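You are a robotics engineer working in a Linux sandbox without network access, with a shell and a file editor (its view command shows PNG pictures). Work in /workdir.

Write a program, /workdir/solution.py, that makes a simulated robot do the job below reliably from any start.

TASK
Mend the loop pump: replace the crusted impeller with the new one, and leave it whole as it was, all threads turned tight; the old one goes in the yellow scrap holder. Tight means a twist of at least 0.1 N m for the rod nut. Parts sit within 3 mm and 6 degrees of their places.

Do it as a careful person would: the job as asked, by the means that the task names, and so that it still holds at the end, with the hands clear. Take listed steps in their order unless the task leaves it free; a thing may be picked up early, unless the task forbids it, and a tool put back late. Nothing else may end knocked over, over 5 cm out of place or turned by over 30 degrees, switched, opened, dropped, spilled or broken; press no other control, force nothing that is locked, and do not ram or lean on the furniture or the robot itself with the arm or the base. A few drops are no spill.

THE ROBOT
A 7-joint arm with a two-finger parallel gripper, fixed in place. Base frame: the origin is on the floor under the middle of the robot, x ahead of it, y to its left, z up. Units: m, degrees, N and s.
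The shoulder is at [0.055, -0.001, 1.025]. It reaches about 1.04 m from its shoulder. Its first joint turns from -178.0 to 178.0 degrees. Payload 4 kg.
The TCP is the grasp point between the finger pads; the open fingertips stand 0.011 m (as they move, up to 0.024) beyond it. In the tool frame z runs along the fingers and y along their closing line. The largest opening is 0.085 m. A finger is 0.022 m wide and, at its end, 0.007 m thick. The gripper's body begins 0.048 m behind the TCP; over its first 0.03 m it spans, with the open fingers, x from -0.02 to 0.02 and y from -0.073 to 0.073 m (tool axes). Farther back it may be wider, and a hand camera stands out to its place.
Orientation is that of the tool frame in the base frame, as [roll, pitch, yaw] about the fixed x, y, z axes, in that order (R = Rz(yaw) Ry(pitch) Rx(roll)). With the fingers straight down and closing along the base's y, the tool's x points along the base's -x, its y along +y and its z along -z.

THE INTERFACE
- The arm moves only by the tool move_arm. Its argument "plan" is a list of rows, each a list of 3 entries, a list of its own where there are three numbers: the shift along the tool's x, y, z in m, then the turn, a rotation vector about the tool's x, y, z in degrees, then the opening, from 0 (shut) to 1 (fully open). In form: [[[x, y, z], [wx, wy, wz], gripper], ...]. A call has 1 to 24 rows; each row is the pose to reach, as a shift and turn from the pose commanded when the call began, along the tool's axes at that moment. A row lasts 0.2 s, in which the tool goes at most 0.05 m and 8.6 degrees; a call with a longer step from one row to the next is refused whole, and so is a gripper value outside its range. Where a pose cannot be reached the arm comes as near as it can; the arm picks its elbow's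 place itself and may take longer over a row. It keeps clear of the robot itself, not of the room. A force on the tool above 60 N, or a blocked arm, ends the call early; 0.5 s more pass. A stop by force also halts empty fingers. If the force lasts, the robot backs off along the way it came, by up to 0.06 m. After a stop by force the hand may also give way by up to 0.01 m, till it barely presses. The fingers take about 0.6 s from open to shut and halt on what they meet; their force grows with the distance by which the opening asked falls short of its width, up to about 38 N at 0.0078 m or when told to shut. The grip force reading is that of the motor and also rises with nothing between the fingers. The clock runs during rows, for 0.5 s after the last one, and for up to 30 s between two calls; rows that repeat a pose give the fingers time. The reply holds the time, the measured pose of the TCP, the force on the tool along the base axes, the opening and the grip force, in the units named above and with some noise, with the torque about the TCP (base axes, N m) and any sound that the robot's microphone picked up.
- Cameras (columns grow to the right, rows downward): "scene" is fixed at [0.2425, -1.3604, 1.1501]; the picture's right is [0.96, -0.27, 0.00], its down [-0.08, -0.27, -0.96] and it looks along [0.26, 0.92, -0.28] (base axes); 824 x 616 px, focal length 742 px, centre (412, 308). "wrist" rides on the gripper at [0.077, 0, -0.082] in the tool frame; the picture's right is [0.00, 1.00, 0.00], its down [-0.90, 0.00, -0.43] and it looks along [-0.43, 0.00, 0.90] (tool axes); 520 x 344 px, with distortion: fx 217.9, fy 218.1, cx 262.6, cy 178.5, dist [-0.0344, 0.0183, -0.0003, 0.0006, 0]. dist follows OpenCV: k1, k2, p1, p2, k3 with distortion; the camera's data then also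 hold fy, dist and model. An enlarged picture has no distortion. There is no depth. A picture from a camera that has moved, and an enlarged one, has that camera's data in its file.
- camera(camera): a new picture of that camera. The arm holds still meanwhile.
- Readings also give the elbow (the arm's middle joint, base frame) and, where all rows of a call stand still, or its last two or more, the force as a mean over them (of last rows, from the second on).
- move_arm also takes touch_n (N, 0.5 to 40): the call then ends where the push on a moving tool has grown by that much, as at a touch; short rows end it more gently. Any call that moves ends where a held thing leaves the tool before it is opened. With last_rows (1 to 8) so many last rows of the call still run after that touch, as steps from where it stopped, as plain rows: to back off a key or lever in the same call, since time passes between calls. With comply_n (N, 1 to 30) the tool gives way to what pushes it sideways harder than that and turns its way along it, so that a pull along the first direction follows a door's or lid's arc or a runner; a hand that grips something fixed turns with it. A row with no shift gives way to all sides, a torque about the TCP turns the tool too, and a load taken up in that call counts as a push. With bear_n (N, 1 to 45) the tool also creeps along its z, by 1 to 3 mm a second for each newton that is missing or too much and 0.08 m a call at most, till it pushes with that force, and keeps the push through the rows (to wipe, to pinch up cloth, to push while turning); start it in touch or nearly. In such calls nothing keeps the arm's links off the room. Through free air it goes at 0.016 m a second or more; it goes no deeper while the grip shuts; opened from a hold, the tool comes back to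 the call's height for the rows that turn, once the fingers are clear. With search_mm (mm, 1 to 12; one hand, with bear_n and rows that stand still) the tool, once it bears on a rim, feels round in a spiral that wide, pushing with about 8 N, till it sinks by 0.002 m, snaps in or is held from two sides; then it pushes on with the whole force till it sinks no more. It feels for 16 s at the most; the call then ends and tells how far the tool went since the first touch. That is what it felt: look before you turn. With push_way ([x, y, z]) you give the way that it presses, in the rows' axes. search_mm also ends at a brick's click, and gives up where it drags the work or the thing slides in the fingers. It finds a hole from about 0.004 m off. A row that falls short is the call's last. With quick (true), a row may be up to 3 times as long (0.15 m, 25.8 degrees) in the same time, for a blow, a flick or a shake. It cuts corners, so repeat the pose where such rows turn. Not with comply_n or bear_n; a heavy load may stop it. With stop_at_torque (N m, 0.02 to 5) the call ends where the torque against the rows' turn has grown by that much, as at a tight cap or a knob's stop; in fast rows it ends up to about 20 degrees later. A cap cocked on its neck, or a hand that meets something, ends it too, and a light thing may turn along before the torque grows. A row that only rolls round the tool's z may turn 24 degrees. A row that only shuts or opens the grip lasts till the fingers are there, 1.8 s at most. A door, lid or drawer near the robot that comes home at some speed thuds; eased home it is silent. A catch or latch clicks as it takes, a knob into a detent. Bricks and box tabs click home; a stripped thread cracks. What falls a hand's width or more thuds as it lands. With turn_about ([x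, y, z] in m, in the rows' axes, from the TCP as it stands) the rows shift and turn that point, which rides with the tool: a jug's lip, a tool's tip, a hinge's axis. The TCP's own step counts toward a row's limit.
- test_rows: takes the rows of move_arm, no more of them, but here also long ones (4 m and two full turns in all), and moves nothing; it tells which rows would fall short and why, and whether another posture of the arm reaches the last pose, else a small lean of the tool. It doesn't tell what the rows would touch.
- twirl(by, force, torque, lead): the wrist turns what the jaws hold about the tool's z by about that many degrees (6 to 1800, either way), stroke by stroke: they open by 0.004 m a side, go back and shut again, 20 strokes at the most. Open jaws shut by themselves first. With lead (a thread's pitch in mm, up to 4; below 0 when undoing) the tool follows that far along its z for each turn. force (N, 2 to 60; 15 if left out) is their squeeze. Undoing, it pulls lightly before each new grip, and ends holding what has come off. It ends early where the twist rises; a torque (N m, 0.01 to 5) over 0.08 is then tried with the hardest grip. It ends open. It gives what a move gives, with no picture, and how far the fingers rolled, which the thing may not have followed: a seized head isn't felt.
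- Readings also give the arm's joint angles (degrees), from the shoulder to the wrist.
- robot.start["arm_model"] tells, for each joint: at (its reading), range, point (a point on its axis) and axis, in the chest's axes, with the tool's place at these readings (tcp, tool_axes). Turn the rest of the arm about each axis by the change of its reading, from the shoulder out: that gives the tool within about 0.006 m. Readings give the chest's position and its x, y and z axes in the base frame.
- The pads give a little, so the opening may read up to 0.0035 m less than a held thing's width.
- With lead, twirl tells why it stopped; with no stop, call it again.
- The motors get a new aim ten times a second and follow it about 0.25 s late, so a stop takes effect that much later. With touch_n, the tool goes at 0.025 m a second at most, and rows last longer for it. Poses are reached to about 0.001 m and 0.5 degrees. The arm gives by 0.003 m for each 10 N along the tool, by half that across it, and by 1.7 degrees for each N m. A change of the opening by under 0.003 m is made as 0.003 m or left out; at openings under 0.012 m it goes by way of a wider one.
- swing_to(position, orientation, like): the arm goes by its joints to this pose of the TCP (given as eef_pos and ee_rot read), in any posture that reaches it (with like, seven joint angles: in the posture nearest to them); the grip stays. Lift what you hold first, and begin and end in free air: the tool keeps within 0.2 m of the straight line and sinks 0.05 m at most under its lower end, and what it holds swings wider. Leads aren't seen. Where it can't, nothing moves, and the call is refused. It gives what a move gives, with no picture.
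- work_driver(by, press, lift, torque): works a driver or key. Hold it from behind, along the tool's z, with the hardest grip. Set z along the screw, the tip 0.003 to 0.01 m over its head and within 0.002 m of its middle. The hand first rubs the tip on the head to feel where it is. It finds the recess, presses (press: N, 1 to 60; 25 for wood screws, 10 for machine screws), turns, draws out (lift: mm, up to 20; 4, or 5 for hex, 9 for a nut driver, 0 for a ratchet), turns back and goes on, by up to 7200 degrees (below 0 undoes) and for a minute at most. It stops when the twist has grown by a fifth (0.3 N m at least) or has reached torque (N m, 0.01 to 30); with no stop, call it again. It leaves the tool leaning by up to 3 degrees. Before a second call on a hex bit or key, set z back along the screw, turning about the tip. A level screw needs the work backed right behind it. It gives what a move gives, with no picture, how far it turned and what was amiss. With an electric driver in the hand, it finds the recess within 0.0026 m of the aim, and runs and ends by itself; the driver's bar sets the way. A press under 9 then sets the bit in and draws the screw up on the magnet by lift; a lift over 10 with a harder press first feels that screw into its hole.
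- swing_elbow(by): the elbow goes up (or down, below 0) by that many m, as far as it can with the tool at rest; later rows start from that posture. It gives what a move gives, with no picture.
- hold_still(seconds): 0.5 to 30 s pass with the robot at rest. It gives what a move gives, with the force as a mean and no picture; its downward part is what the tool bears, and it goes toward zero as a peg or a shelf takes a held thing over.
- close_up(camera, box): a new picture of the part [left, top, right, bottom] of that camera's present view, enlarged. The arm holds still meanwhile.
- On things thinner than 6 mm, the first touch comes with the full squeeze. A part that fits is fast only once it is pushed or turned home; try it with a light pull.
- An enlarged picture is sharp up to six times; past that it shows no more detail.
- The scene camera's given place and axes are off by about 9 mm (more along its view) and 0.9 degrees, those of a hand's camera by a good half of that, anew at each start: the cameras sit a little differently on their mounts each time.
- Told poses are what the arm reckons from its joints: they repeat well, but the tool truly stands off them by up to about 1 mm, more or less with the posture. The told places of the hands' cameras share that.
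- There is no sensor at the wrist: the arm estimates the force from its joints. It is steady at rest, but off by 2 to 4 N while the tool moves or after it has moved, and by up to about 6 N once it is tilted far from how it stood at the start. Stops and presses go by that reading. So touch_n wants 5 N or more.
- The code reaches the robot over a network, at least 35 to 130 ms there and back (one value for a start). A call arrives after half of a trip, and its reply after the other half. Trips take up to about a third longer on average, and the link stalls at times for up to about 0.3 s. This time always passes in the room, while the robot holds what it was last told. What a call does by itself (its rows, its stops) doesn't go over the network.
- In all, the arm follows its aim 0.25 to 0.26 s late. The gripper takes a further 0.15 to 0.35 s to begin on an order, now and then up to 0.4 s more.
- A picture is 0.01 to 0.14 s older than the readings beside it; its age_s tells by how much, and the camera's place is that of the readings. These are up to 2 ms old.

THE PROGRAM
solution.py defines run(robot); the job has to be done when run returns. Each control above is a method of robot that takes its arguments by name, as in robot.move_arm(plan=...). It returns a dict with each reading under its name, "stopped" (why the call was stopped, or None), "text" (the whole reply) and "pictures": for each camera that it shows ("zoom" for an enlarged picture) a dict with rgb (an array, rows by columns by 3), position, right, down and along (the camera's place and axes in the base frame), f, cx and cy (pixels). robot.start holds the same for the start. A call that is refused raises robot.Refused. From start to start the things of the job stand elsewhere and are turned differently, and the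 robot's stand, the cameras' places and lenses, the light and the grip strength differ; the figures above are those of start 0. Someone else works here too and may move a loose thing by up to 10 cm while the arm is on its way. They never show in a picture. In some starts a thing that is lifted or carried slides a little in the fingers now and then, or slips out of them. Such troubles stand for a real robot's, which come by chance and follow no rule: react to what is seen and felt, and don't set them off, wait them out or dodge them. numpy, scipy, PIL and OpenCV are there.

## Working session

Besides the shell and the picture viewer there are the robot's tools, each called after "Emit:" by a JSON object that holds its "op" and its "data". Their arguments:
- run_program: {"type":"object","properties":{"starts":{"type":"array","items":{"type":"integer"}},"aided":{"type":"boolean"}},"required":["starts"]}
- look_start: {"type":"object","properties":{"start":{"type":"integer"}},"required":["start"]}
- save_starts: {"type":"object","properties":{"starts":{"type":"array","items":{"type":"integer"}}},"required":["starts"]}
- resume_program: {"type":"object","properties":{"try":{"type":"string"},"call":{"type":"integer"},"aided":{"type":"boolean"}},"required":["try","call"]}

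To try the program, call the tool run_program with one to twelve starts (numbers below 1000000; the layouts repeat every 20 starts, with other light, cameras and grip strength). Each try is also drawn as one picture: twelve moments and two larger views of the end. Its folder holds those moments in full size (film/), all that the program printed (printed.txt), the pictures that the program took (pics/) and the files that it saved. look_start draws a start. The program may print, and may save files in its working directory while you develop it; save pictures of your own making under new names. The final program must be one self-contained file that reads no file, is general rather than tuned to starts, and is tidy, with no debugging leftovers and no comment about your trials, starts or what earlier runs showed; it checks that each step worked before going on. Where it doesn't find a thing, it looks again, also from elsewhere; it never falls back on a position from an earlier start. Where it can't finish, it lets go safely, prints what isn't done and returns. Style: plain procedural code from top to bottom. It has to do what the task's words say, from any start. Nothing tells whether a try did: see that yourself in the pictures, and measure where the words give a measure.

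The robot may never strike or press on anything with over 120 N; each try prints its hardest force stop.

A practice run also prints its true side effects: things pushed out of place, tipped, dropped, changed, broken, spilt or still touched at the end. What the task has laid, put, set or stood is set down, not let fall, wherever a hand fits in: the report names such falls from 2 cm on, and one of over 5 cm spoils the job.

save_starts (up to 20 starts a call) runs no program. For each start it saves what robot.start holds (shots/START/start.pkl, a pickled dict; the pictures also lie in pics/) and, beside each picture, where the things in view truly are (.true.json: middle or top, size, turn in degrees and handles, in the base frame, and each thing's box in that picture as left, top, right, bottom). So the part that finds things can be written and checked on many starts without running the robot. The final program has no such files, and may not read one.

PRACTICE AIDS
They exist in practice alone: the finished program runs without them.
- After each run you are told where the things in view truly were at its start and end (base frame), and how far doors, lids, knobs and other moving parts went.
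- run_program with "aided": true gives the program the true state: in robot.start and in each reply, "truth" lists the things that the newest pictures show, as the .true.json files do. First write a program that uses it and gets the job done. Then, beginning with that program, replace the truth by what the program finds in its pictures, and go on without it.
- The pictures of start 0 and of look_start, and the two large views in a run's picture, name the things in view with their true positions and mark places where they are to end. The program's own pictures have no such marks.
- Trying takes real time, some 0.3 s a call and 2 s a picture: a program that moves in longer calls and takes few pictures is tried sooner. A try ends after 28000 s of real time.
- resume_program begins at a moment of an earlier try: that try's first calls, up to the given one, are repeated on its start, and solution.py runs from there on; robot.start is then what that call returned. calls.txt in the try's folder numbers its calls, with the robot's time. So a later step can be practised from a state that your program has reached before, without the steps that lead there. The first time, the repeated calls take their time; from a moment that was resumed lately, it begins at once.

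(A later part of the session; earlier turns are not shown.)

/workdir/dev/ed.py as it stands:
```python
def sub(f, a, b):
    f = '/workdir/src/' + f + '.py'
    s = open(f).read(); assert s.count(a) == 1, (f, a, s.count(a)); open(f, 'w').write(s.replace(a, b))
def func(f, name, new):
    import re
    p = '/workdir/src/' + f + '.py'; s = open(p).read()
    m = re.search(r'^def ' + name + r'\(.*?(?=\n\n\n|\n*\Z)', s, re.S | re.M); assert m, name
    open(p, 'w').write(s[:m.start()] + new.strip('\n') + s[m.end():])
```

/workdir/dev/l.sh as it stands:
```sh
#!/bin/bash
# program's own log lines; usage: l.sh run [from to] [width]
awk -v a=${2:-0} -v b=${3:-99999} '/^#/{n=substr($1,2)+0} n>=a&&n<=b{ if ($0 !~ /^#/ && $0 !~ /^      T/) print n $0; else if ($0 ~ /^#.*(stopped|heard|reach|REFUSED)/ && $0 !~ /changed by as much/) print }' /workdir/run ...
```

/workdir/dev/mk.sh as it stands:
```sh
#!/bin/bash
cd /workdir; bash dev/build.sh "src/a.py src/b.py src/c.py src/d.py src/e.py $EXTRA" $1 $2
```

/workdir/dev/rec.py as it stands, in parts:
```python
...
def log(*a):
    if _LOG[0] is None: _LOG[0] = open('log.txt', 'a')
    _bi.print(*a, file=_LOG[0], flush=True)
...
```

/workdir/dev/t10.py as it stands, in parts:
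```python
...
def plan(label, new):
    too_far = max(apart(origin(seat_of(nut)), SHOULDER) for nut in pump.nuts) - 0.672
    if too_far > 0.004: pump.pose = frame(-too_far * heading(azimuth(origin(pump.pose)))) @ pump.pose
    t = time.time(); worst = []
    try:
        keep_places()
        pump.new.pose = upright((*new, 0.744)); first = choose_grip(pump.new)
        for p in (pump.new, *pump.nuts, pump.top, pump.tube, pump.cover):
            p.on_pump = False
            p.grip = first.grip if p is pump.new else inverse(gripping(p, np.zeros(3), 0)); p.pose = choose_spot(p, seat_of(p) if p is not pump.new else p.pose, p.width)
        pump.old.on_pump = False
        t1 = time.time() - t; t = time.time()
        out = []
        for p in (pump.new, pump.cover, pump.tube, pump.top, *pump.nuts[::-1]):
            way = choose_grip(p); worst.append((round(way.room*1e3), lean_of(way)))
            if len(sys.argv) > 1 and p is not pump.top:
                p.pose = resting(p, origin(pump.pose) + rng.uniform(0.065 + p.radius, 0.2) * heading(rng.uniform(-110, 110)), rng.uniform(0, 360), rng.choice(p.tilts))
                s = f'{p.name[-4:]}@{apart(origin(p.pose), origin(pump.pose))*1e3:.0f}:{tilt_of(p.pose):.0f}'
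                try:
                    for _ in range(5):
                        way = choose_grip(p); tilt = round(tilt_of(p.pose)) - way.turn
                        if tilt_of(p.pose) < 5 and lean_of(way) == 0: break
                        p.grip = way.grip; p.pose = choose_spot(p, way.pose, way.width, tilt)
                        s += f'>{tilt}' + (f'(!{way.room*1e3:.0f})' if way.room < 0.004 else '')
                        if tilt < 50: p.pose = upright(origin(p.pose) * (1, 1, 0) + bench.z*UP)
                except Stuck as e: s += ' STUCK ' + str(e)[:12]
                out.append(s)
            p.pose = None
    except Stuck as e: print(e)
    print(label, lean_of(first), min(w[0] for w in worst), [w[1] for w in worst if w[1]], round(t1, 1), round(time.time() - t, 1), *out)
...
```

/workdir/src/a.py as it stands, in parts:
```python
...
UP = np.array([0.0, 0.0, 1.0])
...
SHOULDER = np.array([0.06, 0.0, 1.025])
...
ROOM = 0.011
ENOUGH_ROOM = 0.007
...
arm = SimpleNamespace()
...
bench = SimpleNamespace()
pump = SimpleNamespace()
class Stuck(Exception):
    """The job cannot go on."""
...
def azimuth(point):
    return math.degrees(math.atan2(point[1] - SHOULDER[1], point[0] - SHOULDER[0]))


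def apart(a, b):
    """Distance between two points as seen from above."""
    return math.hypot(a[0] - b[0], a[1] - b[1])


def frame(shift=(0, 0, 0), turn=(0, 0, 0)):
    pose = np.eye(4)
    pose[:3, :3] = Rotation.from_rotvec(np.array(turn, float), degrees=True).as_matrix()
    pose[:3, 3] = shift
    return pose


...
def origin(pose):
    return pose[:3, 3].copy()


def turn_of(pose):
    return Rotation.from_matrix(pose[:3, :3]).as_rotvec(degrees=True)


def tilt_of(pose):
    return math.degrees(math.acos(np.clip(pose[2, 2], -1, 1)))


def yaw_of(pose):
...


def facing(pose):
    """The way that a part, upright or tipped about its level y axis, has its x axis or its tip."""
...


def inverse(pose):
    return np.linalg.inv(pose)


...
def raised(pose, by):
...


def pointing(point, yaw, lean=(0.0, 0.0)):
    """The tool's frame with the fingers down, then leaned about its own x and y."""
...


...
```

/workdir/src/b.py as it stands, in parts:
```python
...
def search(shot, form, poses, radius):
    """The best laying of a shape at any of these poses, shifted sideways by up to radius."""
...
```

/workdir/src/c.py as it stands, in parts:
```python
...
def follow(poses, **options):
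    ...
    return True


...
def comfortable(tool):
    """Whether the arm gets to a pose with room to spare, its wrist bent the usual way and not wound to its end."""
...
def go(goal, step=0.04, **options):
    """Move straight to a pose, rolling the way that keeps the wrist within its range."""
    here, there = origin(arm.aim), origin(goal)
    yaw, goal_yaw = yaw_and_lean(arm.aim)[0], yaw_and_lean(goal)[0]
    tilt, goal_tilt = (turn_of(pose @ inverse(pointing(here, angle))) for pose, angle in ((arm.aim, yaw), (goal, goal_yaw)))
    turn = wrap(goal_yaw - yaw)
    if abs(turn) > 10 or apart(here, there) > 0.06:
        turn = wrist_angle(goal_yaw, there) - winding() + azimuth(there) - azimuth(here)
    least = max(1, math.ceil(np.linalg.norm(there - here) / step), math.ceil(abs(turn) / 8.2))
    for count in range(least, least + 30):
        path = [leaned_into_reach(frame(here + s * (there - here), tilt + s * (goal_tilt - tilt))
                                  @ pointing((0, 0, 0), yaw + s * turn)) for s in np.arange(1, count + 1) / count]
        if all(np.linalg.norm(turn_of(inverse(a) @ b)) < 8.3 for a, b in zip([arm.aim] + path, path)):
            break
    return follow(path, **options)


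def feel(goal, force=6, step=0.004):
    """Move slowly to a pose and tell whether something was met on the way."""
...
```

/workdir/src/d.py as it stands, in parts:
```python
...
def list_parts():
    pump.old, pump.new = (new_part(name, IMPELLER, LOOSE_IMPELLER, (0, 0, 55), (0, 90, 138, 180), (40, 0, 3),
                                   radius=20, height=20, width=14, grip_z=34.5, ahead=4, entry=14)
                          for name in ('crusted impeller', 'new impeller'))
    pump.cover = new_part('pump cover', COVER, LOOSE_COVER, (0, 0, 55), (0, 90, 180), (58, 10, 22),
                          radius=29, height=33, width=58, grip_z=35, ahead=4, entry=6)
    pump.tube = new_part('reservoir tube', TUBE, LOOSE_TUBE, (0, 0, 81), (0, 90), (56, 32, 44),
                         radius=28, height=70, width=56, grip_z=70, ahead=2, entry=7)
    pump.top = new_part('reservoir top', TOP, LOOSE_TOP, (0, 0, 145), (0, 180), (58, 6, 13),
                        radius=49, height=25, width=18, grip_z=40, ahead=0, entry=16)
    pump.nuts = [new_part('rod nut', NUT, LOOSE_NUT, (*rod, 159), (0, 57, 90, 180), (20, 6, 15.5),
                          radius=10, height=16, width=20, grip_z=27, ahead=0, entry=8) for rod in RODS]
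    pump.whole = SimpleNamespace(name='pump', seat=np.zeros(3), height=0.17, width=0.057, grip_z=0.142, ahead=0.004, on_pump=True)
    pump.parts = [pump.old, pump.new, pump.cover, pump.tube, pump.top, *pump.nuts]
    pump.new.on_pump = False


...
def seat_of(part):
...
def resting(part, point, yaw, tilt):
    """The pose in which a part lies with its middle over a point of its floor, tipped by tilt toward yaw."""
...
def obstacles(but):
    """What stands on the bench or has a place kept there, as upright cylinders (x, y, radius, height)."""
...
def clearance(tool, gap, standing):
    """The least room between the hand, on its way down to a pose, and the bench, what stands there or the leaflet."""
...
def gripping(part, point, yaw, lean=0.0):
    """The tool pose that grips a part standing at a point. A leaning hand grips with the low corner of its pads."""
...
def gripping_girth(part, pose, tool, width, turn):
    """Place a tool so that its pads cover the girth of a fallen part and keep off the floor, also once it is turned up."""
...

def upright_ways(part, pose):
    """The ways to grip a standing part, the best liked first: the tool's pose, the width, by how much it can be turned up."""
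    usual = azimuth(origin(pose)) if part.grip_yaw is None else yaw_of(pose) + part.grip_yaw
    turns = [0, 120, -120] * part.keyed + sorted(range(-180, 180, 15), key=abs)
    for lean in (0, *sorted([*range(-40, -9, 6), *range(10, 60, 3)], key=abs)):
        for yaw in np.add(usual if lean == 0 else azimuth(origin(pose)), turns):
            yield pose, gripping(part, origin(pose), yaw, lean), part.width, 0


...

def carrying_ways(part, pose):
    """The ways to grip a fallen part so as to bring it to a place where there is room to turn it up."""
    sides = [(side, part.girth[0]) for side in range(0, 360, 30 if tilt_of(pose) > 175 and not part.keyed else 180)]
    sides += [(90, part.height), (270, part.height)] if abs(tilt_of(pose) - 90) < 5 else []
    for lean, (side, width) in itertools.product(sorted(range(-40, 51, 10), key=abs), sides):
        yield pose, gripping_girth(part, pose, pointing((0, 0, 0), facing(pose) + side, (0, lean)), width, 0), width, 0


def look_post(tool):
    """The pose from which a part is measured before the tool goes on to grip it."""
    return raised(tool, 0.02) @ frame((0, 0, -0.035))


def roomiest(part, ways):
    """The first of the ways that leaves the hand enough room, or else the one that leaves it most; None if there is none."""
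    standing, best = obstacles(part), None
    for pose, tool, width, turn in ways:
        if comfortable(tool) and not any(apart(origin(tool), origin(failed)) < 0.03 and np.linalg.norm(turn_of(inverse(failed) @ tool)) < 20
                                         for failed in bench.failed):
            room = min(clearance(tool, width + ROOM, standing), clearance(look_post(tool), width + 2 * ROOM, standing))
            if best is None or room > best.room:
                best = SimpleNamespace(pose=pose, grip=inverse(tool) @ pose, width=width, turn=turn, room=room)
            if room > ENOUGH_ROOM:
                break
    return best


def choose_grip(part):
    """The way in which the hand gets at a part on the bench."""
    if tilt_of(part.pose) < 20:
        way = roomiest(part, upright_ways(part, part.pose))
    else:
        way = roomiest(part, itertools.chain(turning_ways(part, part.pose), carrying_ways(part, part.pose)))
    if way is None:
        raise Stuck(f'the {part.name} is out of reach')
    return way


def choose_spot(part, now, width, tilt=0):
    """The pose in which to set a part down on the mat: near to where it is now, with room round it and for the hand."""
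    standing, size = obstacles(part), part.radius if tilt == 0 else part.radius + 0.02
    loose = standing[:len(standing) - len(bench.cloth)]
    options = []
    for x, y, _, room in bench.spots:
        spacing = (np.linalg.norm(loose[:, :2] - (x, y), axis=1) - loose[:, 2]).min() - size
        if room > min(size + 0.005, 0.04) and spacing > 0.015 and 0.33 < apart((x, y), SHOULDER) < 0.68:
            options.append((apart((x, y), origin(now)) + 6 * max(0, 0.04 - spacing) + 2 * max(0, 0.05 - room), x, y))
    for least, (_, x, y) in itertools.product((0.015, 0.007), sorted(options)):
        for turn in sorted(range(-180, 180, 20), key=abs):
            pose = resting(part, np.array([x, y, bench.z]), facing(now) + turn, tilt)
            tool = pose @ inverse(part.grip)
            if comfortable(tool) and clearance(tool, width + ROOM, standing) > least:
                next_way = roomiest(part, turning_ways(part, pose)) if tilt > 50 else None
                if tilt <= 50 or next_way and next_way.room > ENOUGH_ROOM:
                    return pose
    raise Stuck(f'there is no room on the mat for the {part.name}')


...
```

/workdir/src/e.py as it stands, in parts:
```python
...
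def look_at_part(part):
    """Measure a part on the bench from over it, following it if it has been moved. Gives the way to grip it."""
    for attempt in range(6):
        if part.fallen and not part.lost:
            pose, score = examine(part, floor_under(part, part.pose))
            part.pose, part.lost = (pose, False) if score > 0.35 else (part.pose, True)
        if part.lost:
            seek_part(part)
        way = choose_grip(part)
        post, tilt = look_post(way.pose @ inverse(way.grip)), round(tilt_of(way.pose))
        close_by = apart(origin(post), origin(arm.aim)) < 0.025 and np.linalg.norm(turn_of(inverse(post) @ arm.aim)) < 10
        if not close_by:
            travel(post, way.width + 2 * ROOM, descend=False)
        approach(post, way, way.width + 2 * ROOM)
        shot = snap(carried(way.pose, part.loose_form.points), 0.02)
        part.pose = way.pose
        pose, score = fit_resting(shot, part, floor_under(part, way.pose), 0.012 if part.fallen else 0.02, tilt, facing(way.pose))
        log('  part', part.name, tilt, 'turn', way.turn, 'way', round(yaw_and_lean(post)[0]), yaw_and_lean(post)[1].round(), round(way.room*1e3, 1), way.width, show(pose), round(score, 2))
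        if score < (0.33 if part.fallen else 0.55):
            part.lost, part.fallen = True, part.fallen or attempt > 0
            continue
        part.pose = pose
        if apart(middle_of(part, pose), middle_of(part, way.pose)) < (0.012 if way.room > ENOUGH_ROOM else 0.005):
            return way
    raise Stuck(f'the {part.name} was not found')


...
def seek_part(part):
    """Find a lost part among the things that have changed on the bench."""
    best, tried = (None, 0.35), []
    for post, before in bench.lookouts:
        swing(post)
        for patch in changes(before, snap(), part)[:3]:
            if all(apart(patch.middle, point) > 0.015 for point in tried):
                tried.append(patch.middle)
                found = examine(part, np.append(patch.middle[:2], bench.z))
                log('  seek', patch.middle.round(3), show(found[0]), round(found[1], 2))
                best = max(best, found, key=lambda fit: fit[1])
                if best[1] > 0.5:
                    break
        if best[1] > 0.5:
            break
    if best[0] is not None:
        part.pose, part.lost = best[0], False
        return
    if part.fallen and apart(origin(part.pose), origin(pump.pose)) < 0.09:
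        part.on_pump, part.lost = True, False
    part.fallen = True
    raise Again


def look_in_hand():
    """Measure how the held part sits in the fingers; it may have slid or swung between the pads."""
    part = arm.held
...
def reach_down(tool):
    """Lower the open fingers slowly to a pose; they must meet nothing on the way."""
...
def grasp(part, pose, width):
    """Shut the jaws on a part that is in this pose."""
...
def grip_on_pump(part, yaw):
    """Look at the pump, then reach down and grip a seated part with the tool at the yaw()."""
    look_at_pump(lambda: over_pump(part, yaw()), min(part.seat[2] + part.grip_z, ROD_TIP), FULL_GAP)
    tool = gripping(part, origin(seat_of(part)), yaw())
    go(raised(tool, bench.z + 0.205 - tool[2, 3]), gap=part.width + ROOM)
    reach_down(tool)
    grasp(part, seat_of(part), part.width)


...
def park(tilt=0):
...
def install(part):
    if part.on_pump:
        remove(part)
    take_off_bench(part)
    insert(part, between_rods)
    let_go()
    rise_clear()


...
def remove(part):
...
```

```bash
cd /workdir && cat > dev/p.py <<'EOF'
from ed import *
func('d', 'upright_ways', '''
def upright_ways(part, pose, leans=(0,)):
    """The ways to grip a standing part, the best liked first: its pose, the tool's, the width, by how much it gets turned up."""
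    usual = azimuth(origin(pose)) if part.grip_yaw is None or any(leans) else yaw_of(pose) + part.grip_yaw
    for lean, turn in itertools.product(leans, [0, 120, -120] * part.keyed + sorted(range(-180, 180, 15), key=abs)):
        yield pose, gripping(part, origin(pose), usual + turn, lean), part.width, 0
''')
func('d', 'carrying_ways', '''
def carrying_ways(part, pose):
    """The ways to grip a part so as to bring it to a place where there is more room."""
    if tilt_of(pose) < 20:
        yield from upright_ways(part, pose, (*range(10, 60, 3), *range(-10, -41, -6)))
        return
    sides = [(side, part.girth[0]) for side in range(0, 360, 30 if tilt_of(pose) > 175 and not part.keyed else 180)]
    sides += [(90, part.height), (270, part.height)] if abs(tilt_of(pose) - 90) < 5 else []
    for lean, (side, width) in itertools.product(sorted(range(-40, 51, 10), key=abs), sides):
        yield pose, gripping_girth(part, pose, pointing((0, 0, 0), facing(pose) + side, (0, lean)), width, 0), width, 0
''')
func('d', 'roomiest', '''
def roomiest(part, ways):
    """The first of the ways that leaves the hand enough room, or else the one that leaves it most."""
    standing, best = obstacles(part), SimpleNamespace(room=-1.0)
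    for pose, tool, width, turn in ways:
        tried = any(apart(origin(tool), origin(failed)) < 0.03 and angle_between(tool, failed) < 20 for failed in bench.failed)
        if comfortable(tool) and not tried:
            room = min(clearance(tool, width + ROOM, standing), clearance(look_post(tool), width + 2 * ROOM, standing))
            if room > best.room:
                best = SimpleNamespace(pose=pose, grip=inverse(tool) @ pose, width=width, turn=turn, room=room)
            if room > ENOUGH_ROOM:
                break
    return best
''')
func('d', 'choose_grip', '''
def choose_grip(part):
    """The way in which the hand gets at a part on the bench."""
    way = roomiest(part, (upright_ways if tilt_of(part.pose) < 20 else turning_ways)(part, part.pose))
    if way.room < 0.003:
        way = max(way, roomiest(part, carrying_ways(part, part.pose)), key=lambda way: way.room)
    if way.room < -0.02:
        raise Stuck(f'the hand cannot get at the {part.name}')
    return way
''')
func('d', 'choose_spot', '''
def choose_spot(part, now, width, tilt=0):
    """The pose in which to set a part down on the mat: near to where it is now, with room to leave it and to take it again."""
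    standing, size = obstacles(part), part.radius + 0.01 * (tilt > 0)
    loose = standing[:len(standing) - len(bench.cloth)]
    options = []
    for x, y, _, room in bench.spots:
        spacing = (np.linalg.norm(loose[:, :2] - (x, y), axis=1) - loose[:, 2]).min() - size
        if room > min(size + 0.005, 0.04) and spacing > 0.015 and 0.33 < apart((x, y), SHOULDER) < 0.68:
            options.append((apart((x, y), origin(now)) + 6 * max(0, 0.04 - spacing) + 2 * max(0, 0.05 - room), x, y))
    for (least, later), (_, x, y) in itertools.product(((0.015, ENOUGH_ROOM), (0.005, 0.003), (0.003, -2.0)), sorted(options)):
        for turn in sorted(range(-180, 180, 20), key=abs):
            pose = resting(part, np.array([x, y, bench.z]), facing(now) + turn, tilt)
            tool = pose @ inverse(part.grip)
            if comfortable(tool) and clearance(tool, width + ROOM, standing) > least:
                if roomiest(part, (upright_ways if tilt < 50 else turning_ways)(part, pose)).room > later:
                    return pose
    raise Stuck(f'there is no room on the mat for the {part.name}')
''')
sub('a', '''def inverse(pose''', '''def angle_between(a, b):
    return np.linalg.norm(turn_of(inverse(a) @ b))


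def inverse(pose''')
sub('c', "np.linalg.norm(turn_of(inverse(a) @ b)) < 8.3", "angle_between(a, b) < 8.3")
sub('e', "np.linalg.norm(turn_of(inverse(post) @ arm.aim)) < 10", "angle_between(post, arm.aim) < 10")
EOF
cd dev && python3 p.py && sed -i 's/p.pose = resting(p, origin(pump.pose) + rng.uniform(0.065 + p.radius, 0.2) \* heading(rng.uniform(-110, 110)), rng.uniform(0, 360), rng.choice(p.tilts))/p.pose = resting(p, free_point(p), rng.uniform(0, 360), rng.choice(p.tilts))/' t10.py && sed -i '4i def free_point(p):\n    S = obstacles(p)\n    while True:\n        q = origin(pump.pose) + rng.uniform(0.06, 0.2) * heading(rng.uniform(-130, 130))\n        if (np.linalg.norm(S[:, :2] - q[:2], axis=1) - S[:, 2]).min() > max(p.radius, p.height/2) + 0.002 and q[0] < np.polyval(bench.back, q[1]) - p.radius: return q' t10.py && time python3 t10.py 1
```

```text
0 34 8 [] 0.2 2.2 ller@96:90>90(!-1)>0 over@172:90>90>0 tube@200:90>90>0  nut@116:0>0  nut@165:0>0  nut@136:180>180>90>0
1 25 8 [] 0.2 1.1 ller@188:90>90>0 over@161:90>90>0 tube@108:90>90>0  nut@88:90>90>0  nut@164:57>0  nut@126:0
2 25 7 [] 0.2 1.0 ller@150:180>90>0 over@173:0 tube@119:0  nut@179:90>90>0  nut@161:57>57>0  nut@176:0
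3 22 8 [] 0.2 2.5 ller@119:180>90>0 over@132:90>90>0 tube@195:90>0  nut@199:0>0  nut@167:0  nut@123:57>57>0
4 10 9 [] 0.2 1.9 ller@168:138>138>48 over@115:90>90(!-20)>90>0 tube@141:0  nut@166:180>180>90>0  nut@157:0>0  nut@89:57>57(!-4)>0
5 25 8 [] 0.3 1.3 ller@170:180>90>90>0 over@100:90 STUCK the hand can tube@126:90>90>0  nut@141:90 STUCK the hand can  nut@190:90>90>0  nut@110:180>90>0
6 22 9 [] 0.2 0.3 ller@113:0>0 over@184:90>90>0 tube@148:0  nut@123:0  nut@133:90>90>0  nut@188:90>90(!1)>0
7 10 7 [] 0.2 0.8 ller@94:138>138>48 over@168:0 tube@154:0  nut@80:180>90(!3)>0  nut@87:90>90(!2)>0  nut@135:0
8 34 8 [] 0.2 0.7 ller@198:138 STUCK there is no  over@112:90>90(!-15)>90>0 tube@156:0>0  nut@118:0>0  nut@104:180>180>90>0  nut@73:0>0(!0)
9 43 8 [] 0.2 0.7 ller@113:90>90(!-9)>0 over@160:90>90>0 tube@95:90>90(!0)>0  nut@176:90>0  nut@158:57>57>0  nut@195:0>0(!-1)
10 31 8 [] 0.2 0.6 ller@104:138>138(!-2)>48 over@99:0>0 tube@124:90>90>0  nut@199:57>0(!-13)  nut@90:0>0  nut@111:0
11 10 10 [] 0.3 0.2 ller@141:0 over@188:0 tube@122:0  nut@94:90>90>0  nut@120:0  nut@169:90>90>0
12 19 7 [] 0.2 0.7 ller@170:138>138>48 over@107:90>90>0 tube@119:90>90>0  nut@102:57>57(!-4)>0  nut@92:90>90>0  nut@150:180>90>0
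13 13 11 [] 0.2 1.1 ller@142:138>138>48 over@162:180>90>0 tube@182:0  nut@86:57>57>0  nut@130:90>90>0  nut@91:180>90>0
14 13 8 [] 0.2 0.9 ller@110:90>90(!-4)>0 over@173:180>90>0 tube@187:0  nut@120:57>0  nut@103:90>90>0  nut@104:180>90(!-7)>0
15 10 10 [] 0.2 4.4 ller@184:180>90>0 over@165:180>90>0 tube@131:90>90>0  nut@158:57>57(!-1)>0  nut@169:57>0  nut@185:57>0
16 34 9 [] 0.4 8.0 ller@139:138 STUCK the hand can over@117:90>90>0 tube@182:90>90>0  nut@186:180>180>90>0(!3)  nut@161:0  nut@90:90>90(!2)>0
17 19 8 [] 0.2 0.9 ller@156:90>90>0 over@149:0>0 tube@128:90>0  nut@135:90>90>0  nut@188:57>0  nut@93:180>90>0
18 25 8 [] 0.2 1.2 ller@174:138>138>48 over@190:90>0 tube@114:90>0  nut@193:180>90>0  nut@109:180>90>0  nut@145:57>57>0
19 16 8 [] 0.2 3.7 ller@92:90>90(!-0)>0(!3) over@172:90>90>0 tube@136:90 STUCK the hand can  nut@75:57 STUCK the hand can  nut@178:57>0  nut@167:57>57>0
real	0m39.025s
user	0m39.066s
sys	0m0.085s
```

```bash
cd /workdir && cat > dev/p.py <<'EOF'
from ed import *
sub('e', '''    if best[0] is not None:
        part.pose, part.lost = best[0], False
        return
    if part.fallen and apart(origin(part.pose), origin(pump.pose)) < 0.09:
        part.on_pump, part.lost = True, False
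    part.fallen = True
    raise Again
''', '''    if best[0] is not None:
        part.pose, part.lost = best[0], False
    elif part.fallen and apart(origin(part.pose), origin(pump.pose)) < 0.09:
        log('  ON PUMP?')
        take_off_pump(part)
        part.lost = False
        park()
    else:
        part.fallen = True
        raise Again
''')
sub('e', '''    if part.on_pump:
        remove(part)
''', '')
sub('e', "gap=part.width + ROOM)\n    reach_down(tool)\n    grasp(part, seat_of(part)", "gap=part.width + ROOM * (1 + part.fallen))\n    reach_down(tool)\n    grasp(part, seat_of(part)")
sub('d', "ahead=0.004, on_pump=True)", "ahead=0.004, on_pump=True, fallen=False)")
EOF
cd dev && python3 p.py && cd .. && cat > dev/x6.py <<'EOF'

import random
_travel, _take_off_pump, _prepare = travel, take_off_pump, prepare
SAB = SimpleNamespace(done=set())
def prepare(robot):
    _prepare(robot)
    SAB.rng = random.Random(int(robot.start['pictures']['scene']['position'][0] * 1e4))
def chance(part, phase, p):
    key = (id(part), phase)
    if key in SAB.done or part is pump.whole: return False
    SAB.done.add(key)
    return SAB.rng.random() < p
def slip(step):
    part, arm.held = arm.held, None
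    follow([frame(step * k) @ arm.aim for k in (1, 2, 3, 4)], gap=arm.width + 0.012)
    arm.held = part
    log('  DROPPED', part.name, origin(arm.tool).round(3))
    raise Again
def take_off_pump(part):
    if part.fallen or part is pump.top or not chance(part, 'lift', P_LIFT): return _take_off_pump(part)
    grip_on_pump(part, between_rods)
    part.on_pump = False
    feel(raised(arm.aim, part.entry + 0.003), 10)
    go(raised(arm.aim, SAB.rng.uniform(0.0, 0.03)), 0.015)
    slip(0.01 * UP)
def travel(goal, gap=None, descend=True):
    part, rng = arm.held, SAB.rng
    if part and not part.fallen:
        high = arm.aim[2, 3] > bench.z + 0.15
        if high and chance(part, 'off', P_OFF):
            way = (origin(goal) - origin(arm.aim)) * (1, 1, 0)
            _travel(frame(way * rng.uniform(0.0, 0.7)) @ arm.aim)
            slip(0.015 * way / max(np.linalg.norm(way), 0.01))
        if not high and chance(part, ('on', pump.old.on_pump), P_ON):
            go(raised(arm.aim, rng.uniform(0.04, 0.08)))
            tool = arm.aim @ frame(turn=(0, rng.uniform(10, 40), 0))
            if comfortable(tool) and clearance(tool, arm.width + ROOM, obstacles(part)) > 0.01: go(tool)
            slip(0.01 * UP)
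    return _travel(goal, gap, descend)
P_LIFT, P_OFF, P_ON = 0.5, 0.3, 0.6
EOF
cat > dev/st.sh <<'EOF'
#!/bin/bash
# summary of notable events; usage: st.sh prefix [width lines]
for d in /workdir/runs/$1*; do r=$(basename $d); echo "== $r grip $(grep -o ' g 0.018[0-9]* [0-9.]*' $d/log.txt | head -1)"; bash /workdir/dev/l.sh $r 0 99999 400 | awk '/STEP/{step=$2" "$3" "$4} /AGAIN|SLID|SEARCHED|Stuck:|Error|met some|seek |REFUSED|out of reach|heard|down False|TURN|FOUND|ON PUMP/{ if ($0 ~ /^#/) {n=$1; sub(/.*\[./,""); print "  " n, $0} else print "  " step, "|", $0}' | cut -c1-${2:-150} | head -${3:-14}; done
EOF
cat > dev/dr.py <<'EOF'
# one line per drop: what was found, against the truth; usage: dr.py prefix
import sys, glob, re
for d in sorted(glob.glob(f'/workdir/runs/{sys.argv[1]}*')):
    print('==', d.split('/')[-1]); cur = ''; n = 0; name = None; truth = False
    for l in open(d + '/log.txt'):
        w = l.split()
        if not w: continue
        if l[0] == '#':
            n = w[0]
            if 'left the tool' in l: cur += ' REALSLIP'
            if 'passed its limit' in l: cur += ' FORCE'
            if 'out of reach' in l: cur += ' short'
        elif w[0] == 'DROPPED':
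            if cur: print(cur)
            name = ' '.join(w[1:3]); cur = f'  {n} {w[1][:4]}-{w[2][:4]}'; truth = True
        elif w[0] == 'T' and truth and ' '.join(w[1:3]) == name:
            z = float(w[5].strip('],'))
            if name != 'rod nut' or abs(z - 0.907) > 0.001: cur += f" T(z{(z-0.74)*1e3:.0f},t{w[9]})"; truth = False
        elif w[0] == 'seek': cur += f' s{w[-1]}'
        elif w[0] == 'part' and cur and name:
            m = re.search(r'(\d+) turn (\d+) way \S+ \[(.*?)\] (\S+)', l)
            cur += f" [{m[1]}-{m[2]} l{m[3].split()[1].strip('.')} r{float(m[4]):.0f} {w[-1]}]"
        elif w[0] in ('AGAIN', 'met', 'ON', 'SLID', 'SEARCHED'):
            if w[0] != 'AGAIN' or '[' in cur or ' s' in cur or not cur: cur += f' {w[0]}' + (n if w[0] == 'AGAIN' else '')
        elif w[0] in ('inserted',) and cur: print(cur, 'OK'); cur = ''; name = None
        elif w[0] == 'STEP' and cur and ('[' in cur) and not cur.endswith(('met', str(prev))): print(cur, '.'); cur = ''; name = None
        elif 'Stuck:' in l or 'Error' in l: cur += ' ' + l.strip()[-70:]
        if w[0] == 'AGAIN': prev = n
    print(cur, 'end', n)
EOF
EXTRA=dev/x6.py dev/mk.sh
```

```text
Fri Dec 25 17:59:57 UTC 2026
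```

Emit:
{"op": "run_program", "data": {"starts": [1,2,4,6,8,9,10,11], "aided": true}}

```text
start 1: the program ran to its end; ended at 1393 s after 769 calls; force stops 0; side effects: none; picture: runs/019_start1/film.png
truly, at the start (base frame, m): loop pump middle [0.417, -0.363, 0.823], turned -98.0 degrees; new impeller middle [0.577, -0.665, 0.754], turned -98.0 degrees; pump cover middle [0.42, -0.364, 0.811], turned -98.0 degrees; reservoir tube middle [0.42, -0.364, 0.856], turned -98.0 degrees; reservoir top middle [0.43, -0.365, 0.897], turned -98.0 degrees; rod nut middle [0.46, -0.369, 0.907], turned -98.0 degrees; rod nut middle [0.405, -0.327, 0.907], turned -98.0 degrees; rod nut middle [0.396, -0.396, 0.907], turned -98.0 degrees; yellow scrap holder top [0.685, -0.13, 0.744], turned -90.0 degrees
truly, at the end (base frame, m): loop pump middle [0.417, -0.363, 0.823], turned -98.0 degrees; new impeller middle [0.429, -0.57, 0.75], turned -39.0 degrees; pump cover middle [0.421, -0.362, 0.811], turned -98.0 degrees; reservoir tube middle [0.393, -0.393, 0.849], turned -175.0 degrees; reservoir top middle [0.579, -0.373, 0.752], turned -98.0 degrees; rod nut middle [0.519, -0.281, 0.748], turned -59.0 degrees; rod nut middle [0.46, -0.251, 0.748], turned -40.0 degrees; rod nut middle [0.36, -0.561, 0.748], turned 141.0 degrees; yellow scrap holder top [0.685, -0.13, 0.744], turned -90.0 degrees; drip towel middle [0.47, -0.077, 0.76], its own corners [[0.411, -0.049, 0.741], [0.444, -0.163, 0.741], [0.513, -0.171, 0.741], [0.566, 0.038, 0.742]], 29% lying open; leaflet middle [0.803, -0.469, 0.873], turned -95.0 degrees; blue spares tray middle [0.592, -0.685, 0.746], turned -98.0 degrees

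start 2: the program ran to its end; ended at 1387 s after 790 calls; force stops 0; side effects: none; picture: runs/019_start2/film.png
truly, at the start (base frame, m): loop pump middle [0.343, -0.434, 0.823], turned -38.0 degrees; new impeller middle [0.449, -0.746, 0.754], turned -74.0 degrees; pump cover middle [0.344, -0.432, 0.811], turned -38.0 degrees; reservoir tube middle [0.344, -0.432, 0.856], turned -38.0 degrees; reservoir top middle [0.35, -0.424, 0.897], turned -38.0 degrees; rod nut middle [0.369, -0.4, 0.907], turned -38.0 degrees; rod nut middle [0.305, -0.426, 0.907], turned -38.0 degrees; rod nut middle [0.36, -0.469, 0.907], turned -38.0 degrees; yellow scrap holder top [0.585, -0.23, 0.744], turned -90.0 degrees; drip towel middle [0.37, -0.177, 0.76], its own corners [[0.311, -0.149, 0.741], [0.344, -0.263, 0.741], [0.413, -0.271, 0.741], [0.466, -0.062, 0.742]], 29% lying open
truly, at the end (base frame, m): loop pump middle [0.343, -0.434, 0.823], turned -38.0 degrees; new impeller middle [0.311, -0.59, 0.752], turned -134.0 degrees; pump cover middle [0.45, -0.35, 0.756], turned 42.0 degrees; reservoir tube middle [0.27, -0.54, 0.775], turned -34.0 degrees; reservoir top middle [0.458, -0.536, 0.752], turned -62.0 degrees; rod nut middle [0.48, -0.43, 0.748], turned 1.0 degrees; rod nut middle [0.26, -0.35, 0.748], turned 67.0 degrees; rod nut middle [0.29, -0.62, 0.748], turned -2.0 degrees; blue spares tray middle [0.471, -0.758, 0.746], turned -74.0 degrees; leaflet middle [0.692, -0.531, 0.873], turned -99.0 degrees; fan nut middle [0.396, -1.02, 0.752], turned 90.0 degrees; drip towel middle [0.37, -0.177, 0.76], its own corners [[0.311, -0.149, 0.741], [0.344, -0.263, 0.741], [0.413, -0.271, 0.741], [0.466, -0.062, 0.742]], 29% lying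 open; fan nut middle [0.438, -1.02, 0.752], turned 90.0 degrees

start 4: the program ran to its end; ended at 670 s after 357 calls; force stops 0; side effects: pump unit leaflet is still touched; picture: runs/019_start4/film.png
truly, at the start (base frame, m): loop pump middle [0.496, -0.425, 0.823], turned -66.0 degrees; new impeller middle [0.427, -0.674, 0.754], turned -82.0 degrees; pump cover middle [0.499, -0.424, 0.811], turned -66.0 degrees; reservoir tube middle [0.499, -0.424, 0.856], turned -66.0 degrees; reservoir top middle [0.508, -0.42, 0.897], turned -66.0 degrees; rod nut middle [0.535, -0.408, 0.907], turned -66.0 degrees; rod nut middle [0.466, -0.4, 0.907], turned -66.0 degrees; rod nut middle [0.494, -0.463, 0.907], turned -66.0 degrees; yellow scrap holder top [0.635, -0.13, 0.744], turned -90.0 degrees; drip towel middle [0.42, -0.077, 0.76], its own corners [[0.361, -0.049, 0.741], [0.394, -0.163, 0.741], [0.463, -0.171, 0.741], [0.516, 0.038, 0.742]], 29% lying open
truly, at the end (base frame, m): loop pump middle [0.496, -0.425, 0.823], turned -66.0 degrees; new impeller middle [0.431, -0.57, 0.75], turned -83.0 degrees; pump cover middle [0.498, -0.423, 0.811], turned -66.0 degrees; reservoir tube middle [0.498, -0.423, 0.856], turned -66.0 degrees; reservoir top middle [0.507, -0.42, 0.898], turned -66.0 degrees; rod nut middle [0.54, -0.3, 0.748], turned -13.0 degrees; rod nut middle [0.405, -0.397, 0.748], turned 3.0 degrees; rod nut middle [0.494, -0.463, 0.907], turned -66.0 degrees; yellow scrap holder top [0.635, -0.13, 0.744], turned -90.0 degrees; leaflet middle [0.943, -0.272, 0.873], turned -89.0 degrees

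start 6: the program ran to its end; ended at 2406 s after 1342 calls; force stops 0; side effects: none; picture: runs/019_start6/film.png
truly, at the start (base frame, m): loop pump middle [0.381, -0.351, 0.823], turned -17.0 degrees; new impeller middle [0.533, -0.678, 0.754], turned -120.0 degrees; pump cover middle [0.382, -0.348, 0.811], turned -17.0 degrees; reservoir tube middle [0.382, -0.348, 0.856], turned -17.0 degrees; reservoir top middle [0.385, -0.339, 0.897], turned -17.0 degrees; rod nut middle [0.393, -0.31, 0.907], turned -17.0 degrees; rod nut middle [0.343, -0.357, 0.907], turned -17.0 degrees; rod nut middle [0.409, -0.377, 0.907], turned -17.0 degrees; yellow scrap holder top [0.635, -0.13, 0.744], turned -90.0 degrees; drip towel middle [0.42, -0.077, 0.76], its own corners [[0.361, -0.049, 0.741], [0.394, -0.163, 0.741], [0.463, -0.171, 0.741], [0.516, 0.038, 0.742]], 29% lying open
truly, at the end (base frame, m): loop pump middle [0.38, -0.35, 0.823], turned -16.0 degrees; pump cover middle [0.38, -0.348, 0.811], turned -15.0 degrees; reservoir tube middle [0.38, -0.347, 0.856], turned -91.0 degrees; reservoir top middle [0.384, -0.338, 0.897], turned -16.0 degrees; rod nut middle [0.392, -0.309, 0.907], turned 3.0 degrees; rod nut middle [0.342, -0.357, 0.907], turned 70.0 degrees; rod nut middle [0.409, -0.376, 0.907], turned 41.0 degrees; crusted impeller middle [0.633, -0.133, 0.754], turned 5.0 degrees; yellow scrap holder top [0.635, -0.13, 0.744], turned -90.0 degrees; drip towel middle [0.42, -0.077, 0.76], its own corners [[0.361, -0.049, 0.741], [0.394, -0.163, 0.741], [0.463, -0.171, 0.741], [0.516, 0.038, 0.742]], 29% lying open

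start 8: the program ran to its end; ended at 556 s after 294 calls; force stops 0; side effects: none; picture: runs/019_start8/film.png
truly, at the start (base frame, m): loop pump middle [0.444, -0.55, 0.823], turned -62.0 degrees; new impeller middle [0.535, -0.755, 0.754], turned -90.0 degrees; pump cover middle [0.446, -0.549, 0.811], turned -62.0 degrees; reservoir tube middle [0.446, -0.549, 0.856], turned -62.0 degrees; reservoir top middle [0.455, -0.544, 0.897], turned -62.0 degrees; rod nut middle [0.482, -0.53, 0.907], turned -62.0 degrees; rod nut middle [0.412, -0.528, 0.907], turned -62.0 degrees; rod nut middle [0.445, -0.589, 0.907], turned -62.0 degrees; yellow scrap holder top [0.685, -0.23, 0.744], turned -90.0 degrees; drip towel middle [0.47, -0.177, 0.76], its own corners [[0.411, -0.149, 0.741], [0.444, -0.263, 0.741], [0.513, -0.271, 0.741], [0.566, -0.062, 0.742]], 29% lying open
truly, at the end (base frame, m): loop pump middle [0.425, -0.524, 0.823], turned -62.0 degrees; new impeller middle [0.351, -0.609, 0.75], turned -39.0 degrees; pump cover middle [0.428, -0.523, 0.811], turned -62.0 degrees; reservoir tube middle [0.428, -0.523, 0.856], turned -62.0 degrees; reservoir top middle [0.436, -0.518, 0.897], turned -62.0 degrees; rod nut middle [0.55, -0.349, 0.748], turned -2.0 degrees; rod nut middle [0.4, -0.329, 0.748], turned -8.0 degrees; rod nut middle [0.679, -0.732, 0.749], turned -2.0 degrees; leaflet middle [0.857, -0.517, 0.873], turned -87.0 degrees; blue spares tray middle [0.553, -0.773, 0.746], turned -90.0 degrees; fan hub middle [0.602, -1.02, 0.754], turned -90.0 degrees

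start 9: the program ran to its end; ended at 1284 s after 695 calls; force stops 0; side effects: none; picture: runs/019_start9/film.png
truly, at the start (base frame, m): loop pump middle [0.515, -0.451, 0.823], turned -61.0 degrees; new impeller middle [0.533, -0.799, 0.754], turned -60.0 degrees; pump cover middle [0.518, -0.45, 0.811], turned -61.0 degrees; reservoir tube middle [0.518, -0.45, 0.856], turned -61.0 degrees; reservoir top middle [0.526, -0.445, 0.897], turned -61.0 degrees; rod nut middle [0.553, -0.43, 0.907], turned -61.0 degrees; rod nut middle [0.483, -0.429, 0.907], turned -61.0 degrees; rod nut middle [0.517, -0.49, 0.907], turned -61.0 degrees; yellow scrap holder top [0.635, -0.23, 0.744], turned -90.0 degrees
truly, at the end (base frame, m): loop pump middle [0.515, -0.451, 0.823], turned -61.0 degrees; new impeller middle [0.331, -0.621, 0.75], turned 0.0 degrees; pump cover middle [0.516, -0.451, 0.811], turned -61.0 degrees; reservoir tube middle [0.554, -0.435, 0.849], turned -84.0 degrees; reservoir top middle [0.399, -0.525, 0.752], turned -61.0 degrees; rod nut middle [0.501, -0.33, 0.748], turned -99.0 degrees; rod nut middle [0.371, -0.431, 0.748], turned -18.0 degrees; rod nut middle [0.321, -0.46, 0.748], turned -84.0 degrees; yellow scrap holder top [0.635, -0.23, 0.744], turned -90.0 degrees; leaflet middle [0.815, -0.443, 0.873], turned -99.0 degrees; drip towel middle [0.42, -0.177, 0.76], its own corners [[0.361, -0.149, 0.741], [0.394, -0.263, 0.741], [0.463, -0.271, 0.741], [0.516, -0.062, 0.742]], 29% lying open; blue spares tray middle [0.557, -0.805, 0.746], turned -60.0 degrees

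start 10: the program ran to its end; ended at 986 s after 553 calls; force stops 0; side effects: rod nut on the floor; picture: runs/019_start10/film.png
truly, at the start (base frame, m): loop pump middle [0.406, -0.378, 0.823], turned -94.0 degrees; new impeller middle [0.476, -0.757, 0.754], turned -64.0 degrees; pump cover middle [0.408, -0.378, 0.811], turned -94.0 degrees; reservoir tube middle [0.408, -0.378, 0.856], turned -94.0 degrees; reservoir top middle [0.418, -0.379, 0.897], turned -94.0 degrees; rod nut middle [0.448, -0.381, 0.907], turned -94.0 degrees; rod nut middle [0.391, -0.342, 0.907], turned -94.0 degrees; rod nut middle [0.386, -0.411, 0.907], turned -94.0 degrees; yellow scrap holder top [0.585, -0.18, 0.744], turned -90.0 degrees; drip towel middle [0.37, -0.127, 0.76], its own corners [[0.311, -0.099, 0.741], [0.344, -0.213, 0.741], [0.413, -0.221, 0.741], [0.466, -0.012, 0.742]], 29% lying open
truly, at the end (base frame, m): loop pump middle [0.406, -0.378, 0.823], turned -95.0 degrees; new impeller middle [0.38, -0.601, 0.75], turned -87.0 degrees; pump cover middle [0.409, -0.379, 0.811], turned -95.0 degrees; reservoir tube middle [0.409, -0.379, 0.856], turned -95.0 degrees; reservoir top middle [0.418, -0.379, 0.897], turned -95.0 degrees; rod nut middle [0.5, -0.471, 0.748], turned -108.0 degrees; rod nut middle [0.31, -0.3, 0.748], turned -63.0 degrees; yellow scrap holder top [0.585, -0.18, 0.744], turned -90.0 degrees; leaflet middle [0.79, -0.458, 0.873], turned -109.0 degrees; drip towel middle [0.37, -0.127, 0.76], its own corners [[0.311, -0.099, 0.741], [0.344, -0.213, 0.741], [0.413, -0.221, 0.741], [0.466, -0.012, 0.742]], 29% lying open; blue spares tray middle [0.5, -0.765, 0.746], turned -64.0 degrees

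start 11: the program ran to its end; ended at 1237 s after 712 calls; force stops 0; side effects: none; picture: runs/019_start11/film.png
truly, at the start (base frame, m): loop pump middle [0.42, -0.293, 0.823], turned -21.0 degrees; new impeller middle [0.502, -0.606, 0.754], turned -75.0 degrees; pump cover middle [0.421, -0.29, 0.811], turned -21.0 degrees; reservoir tube middle [0.421, -0.29, 0.856], turned -21.0 degrees; reservoir top middle [0.425, -0.281, 0.897], turned -21.0 degrees; rod nut middle [0.435, -0.253, 0.907], turned -21.0 degrees; rod nut middle [0.382, -0.297, 0.907], turned -21.0 degrees; rod nut middle [0.446, -0.321, 0.907], turned -21.0 degrees; yellow scrap holder top [0.635, -0.08, 0.744], turned -90.0 degrees; drip towel middle [0.42, -0.027, 0.76], its own corners [[0.361, 0.001, 0.741], [0.394, -0.113, 0.741], [0.463, -0.121, 0.741], [0.516, 0.088, 0.742]], 29% lying open
truly, at the end (base frame, m): loop pump middle [0.42, -0.293, 0.823], turned -21.0 degrees; new impeller middle [0.491, -0.52, 0.75], turned -78.0 degrees; pump cover middle [0.561, -0.24, 0.756], turned -1.0 degrees; reservoir tube middle [0.54, -0.34, 0.775], turned -20.0 degrees; reservoir top middle [0.374, -0.421, 0.752], turned -21.0 degrees; rod nut middle [0.34, -0.2, 0.748], turned 21.0 degrees; rod nut middle [0.3, -0.27, 0.748], turned -133.0 degrees; rod nut middle [0.49, -0.4, 0.748], turned -64.0 degrees; crusted impeller middle [0.621, 0.14, 0.758], turned 83.0 degrees; yellow scrap holder top [0.635, -0.08, 0.744], turned -90.0 degrees; drip towel middle [0.42, -0.027, 0.76], its own corners [[0.361, 0.001, 0.741], [0.394, -0.113, 0.741], [0.463, -0.121, 0.741], [0.516, 0.088, 0.742]], 29% lying open
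```

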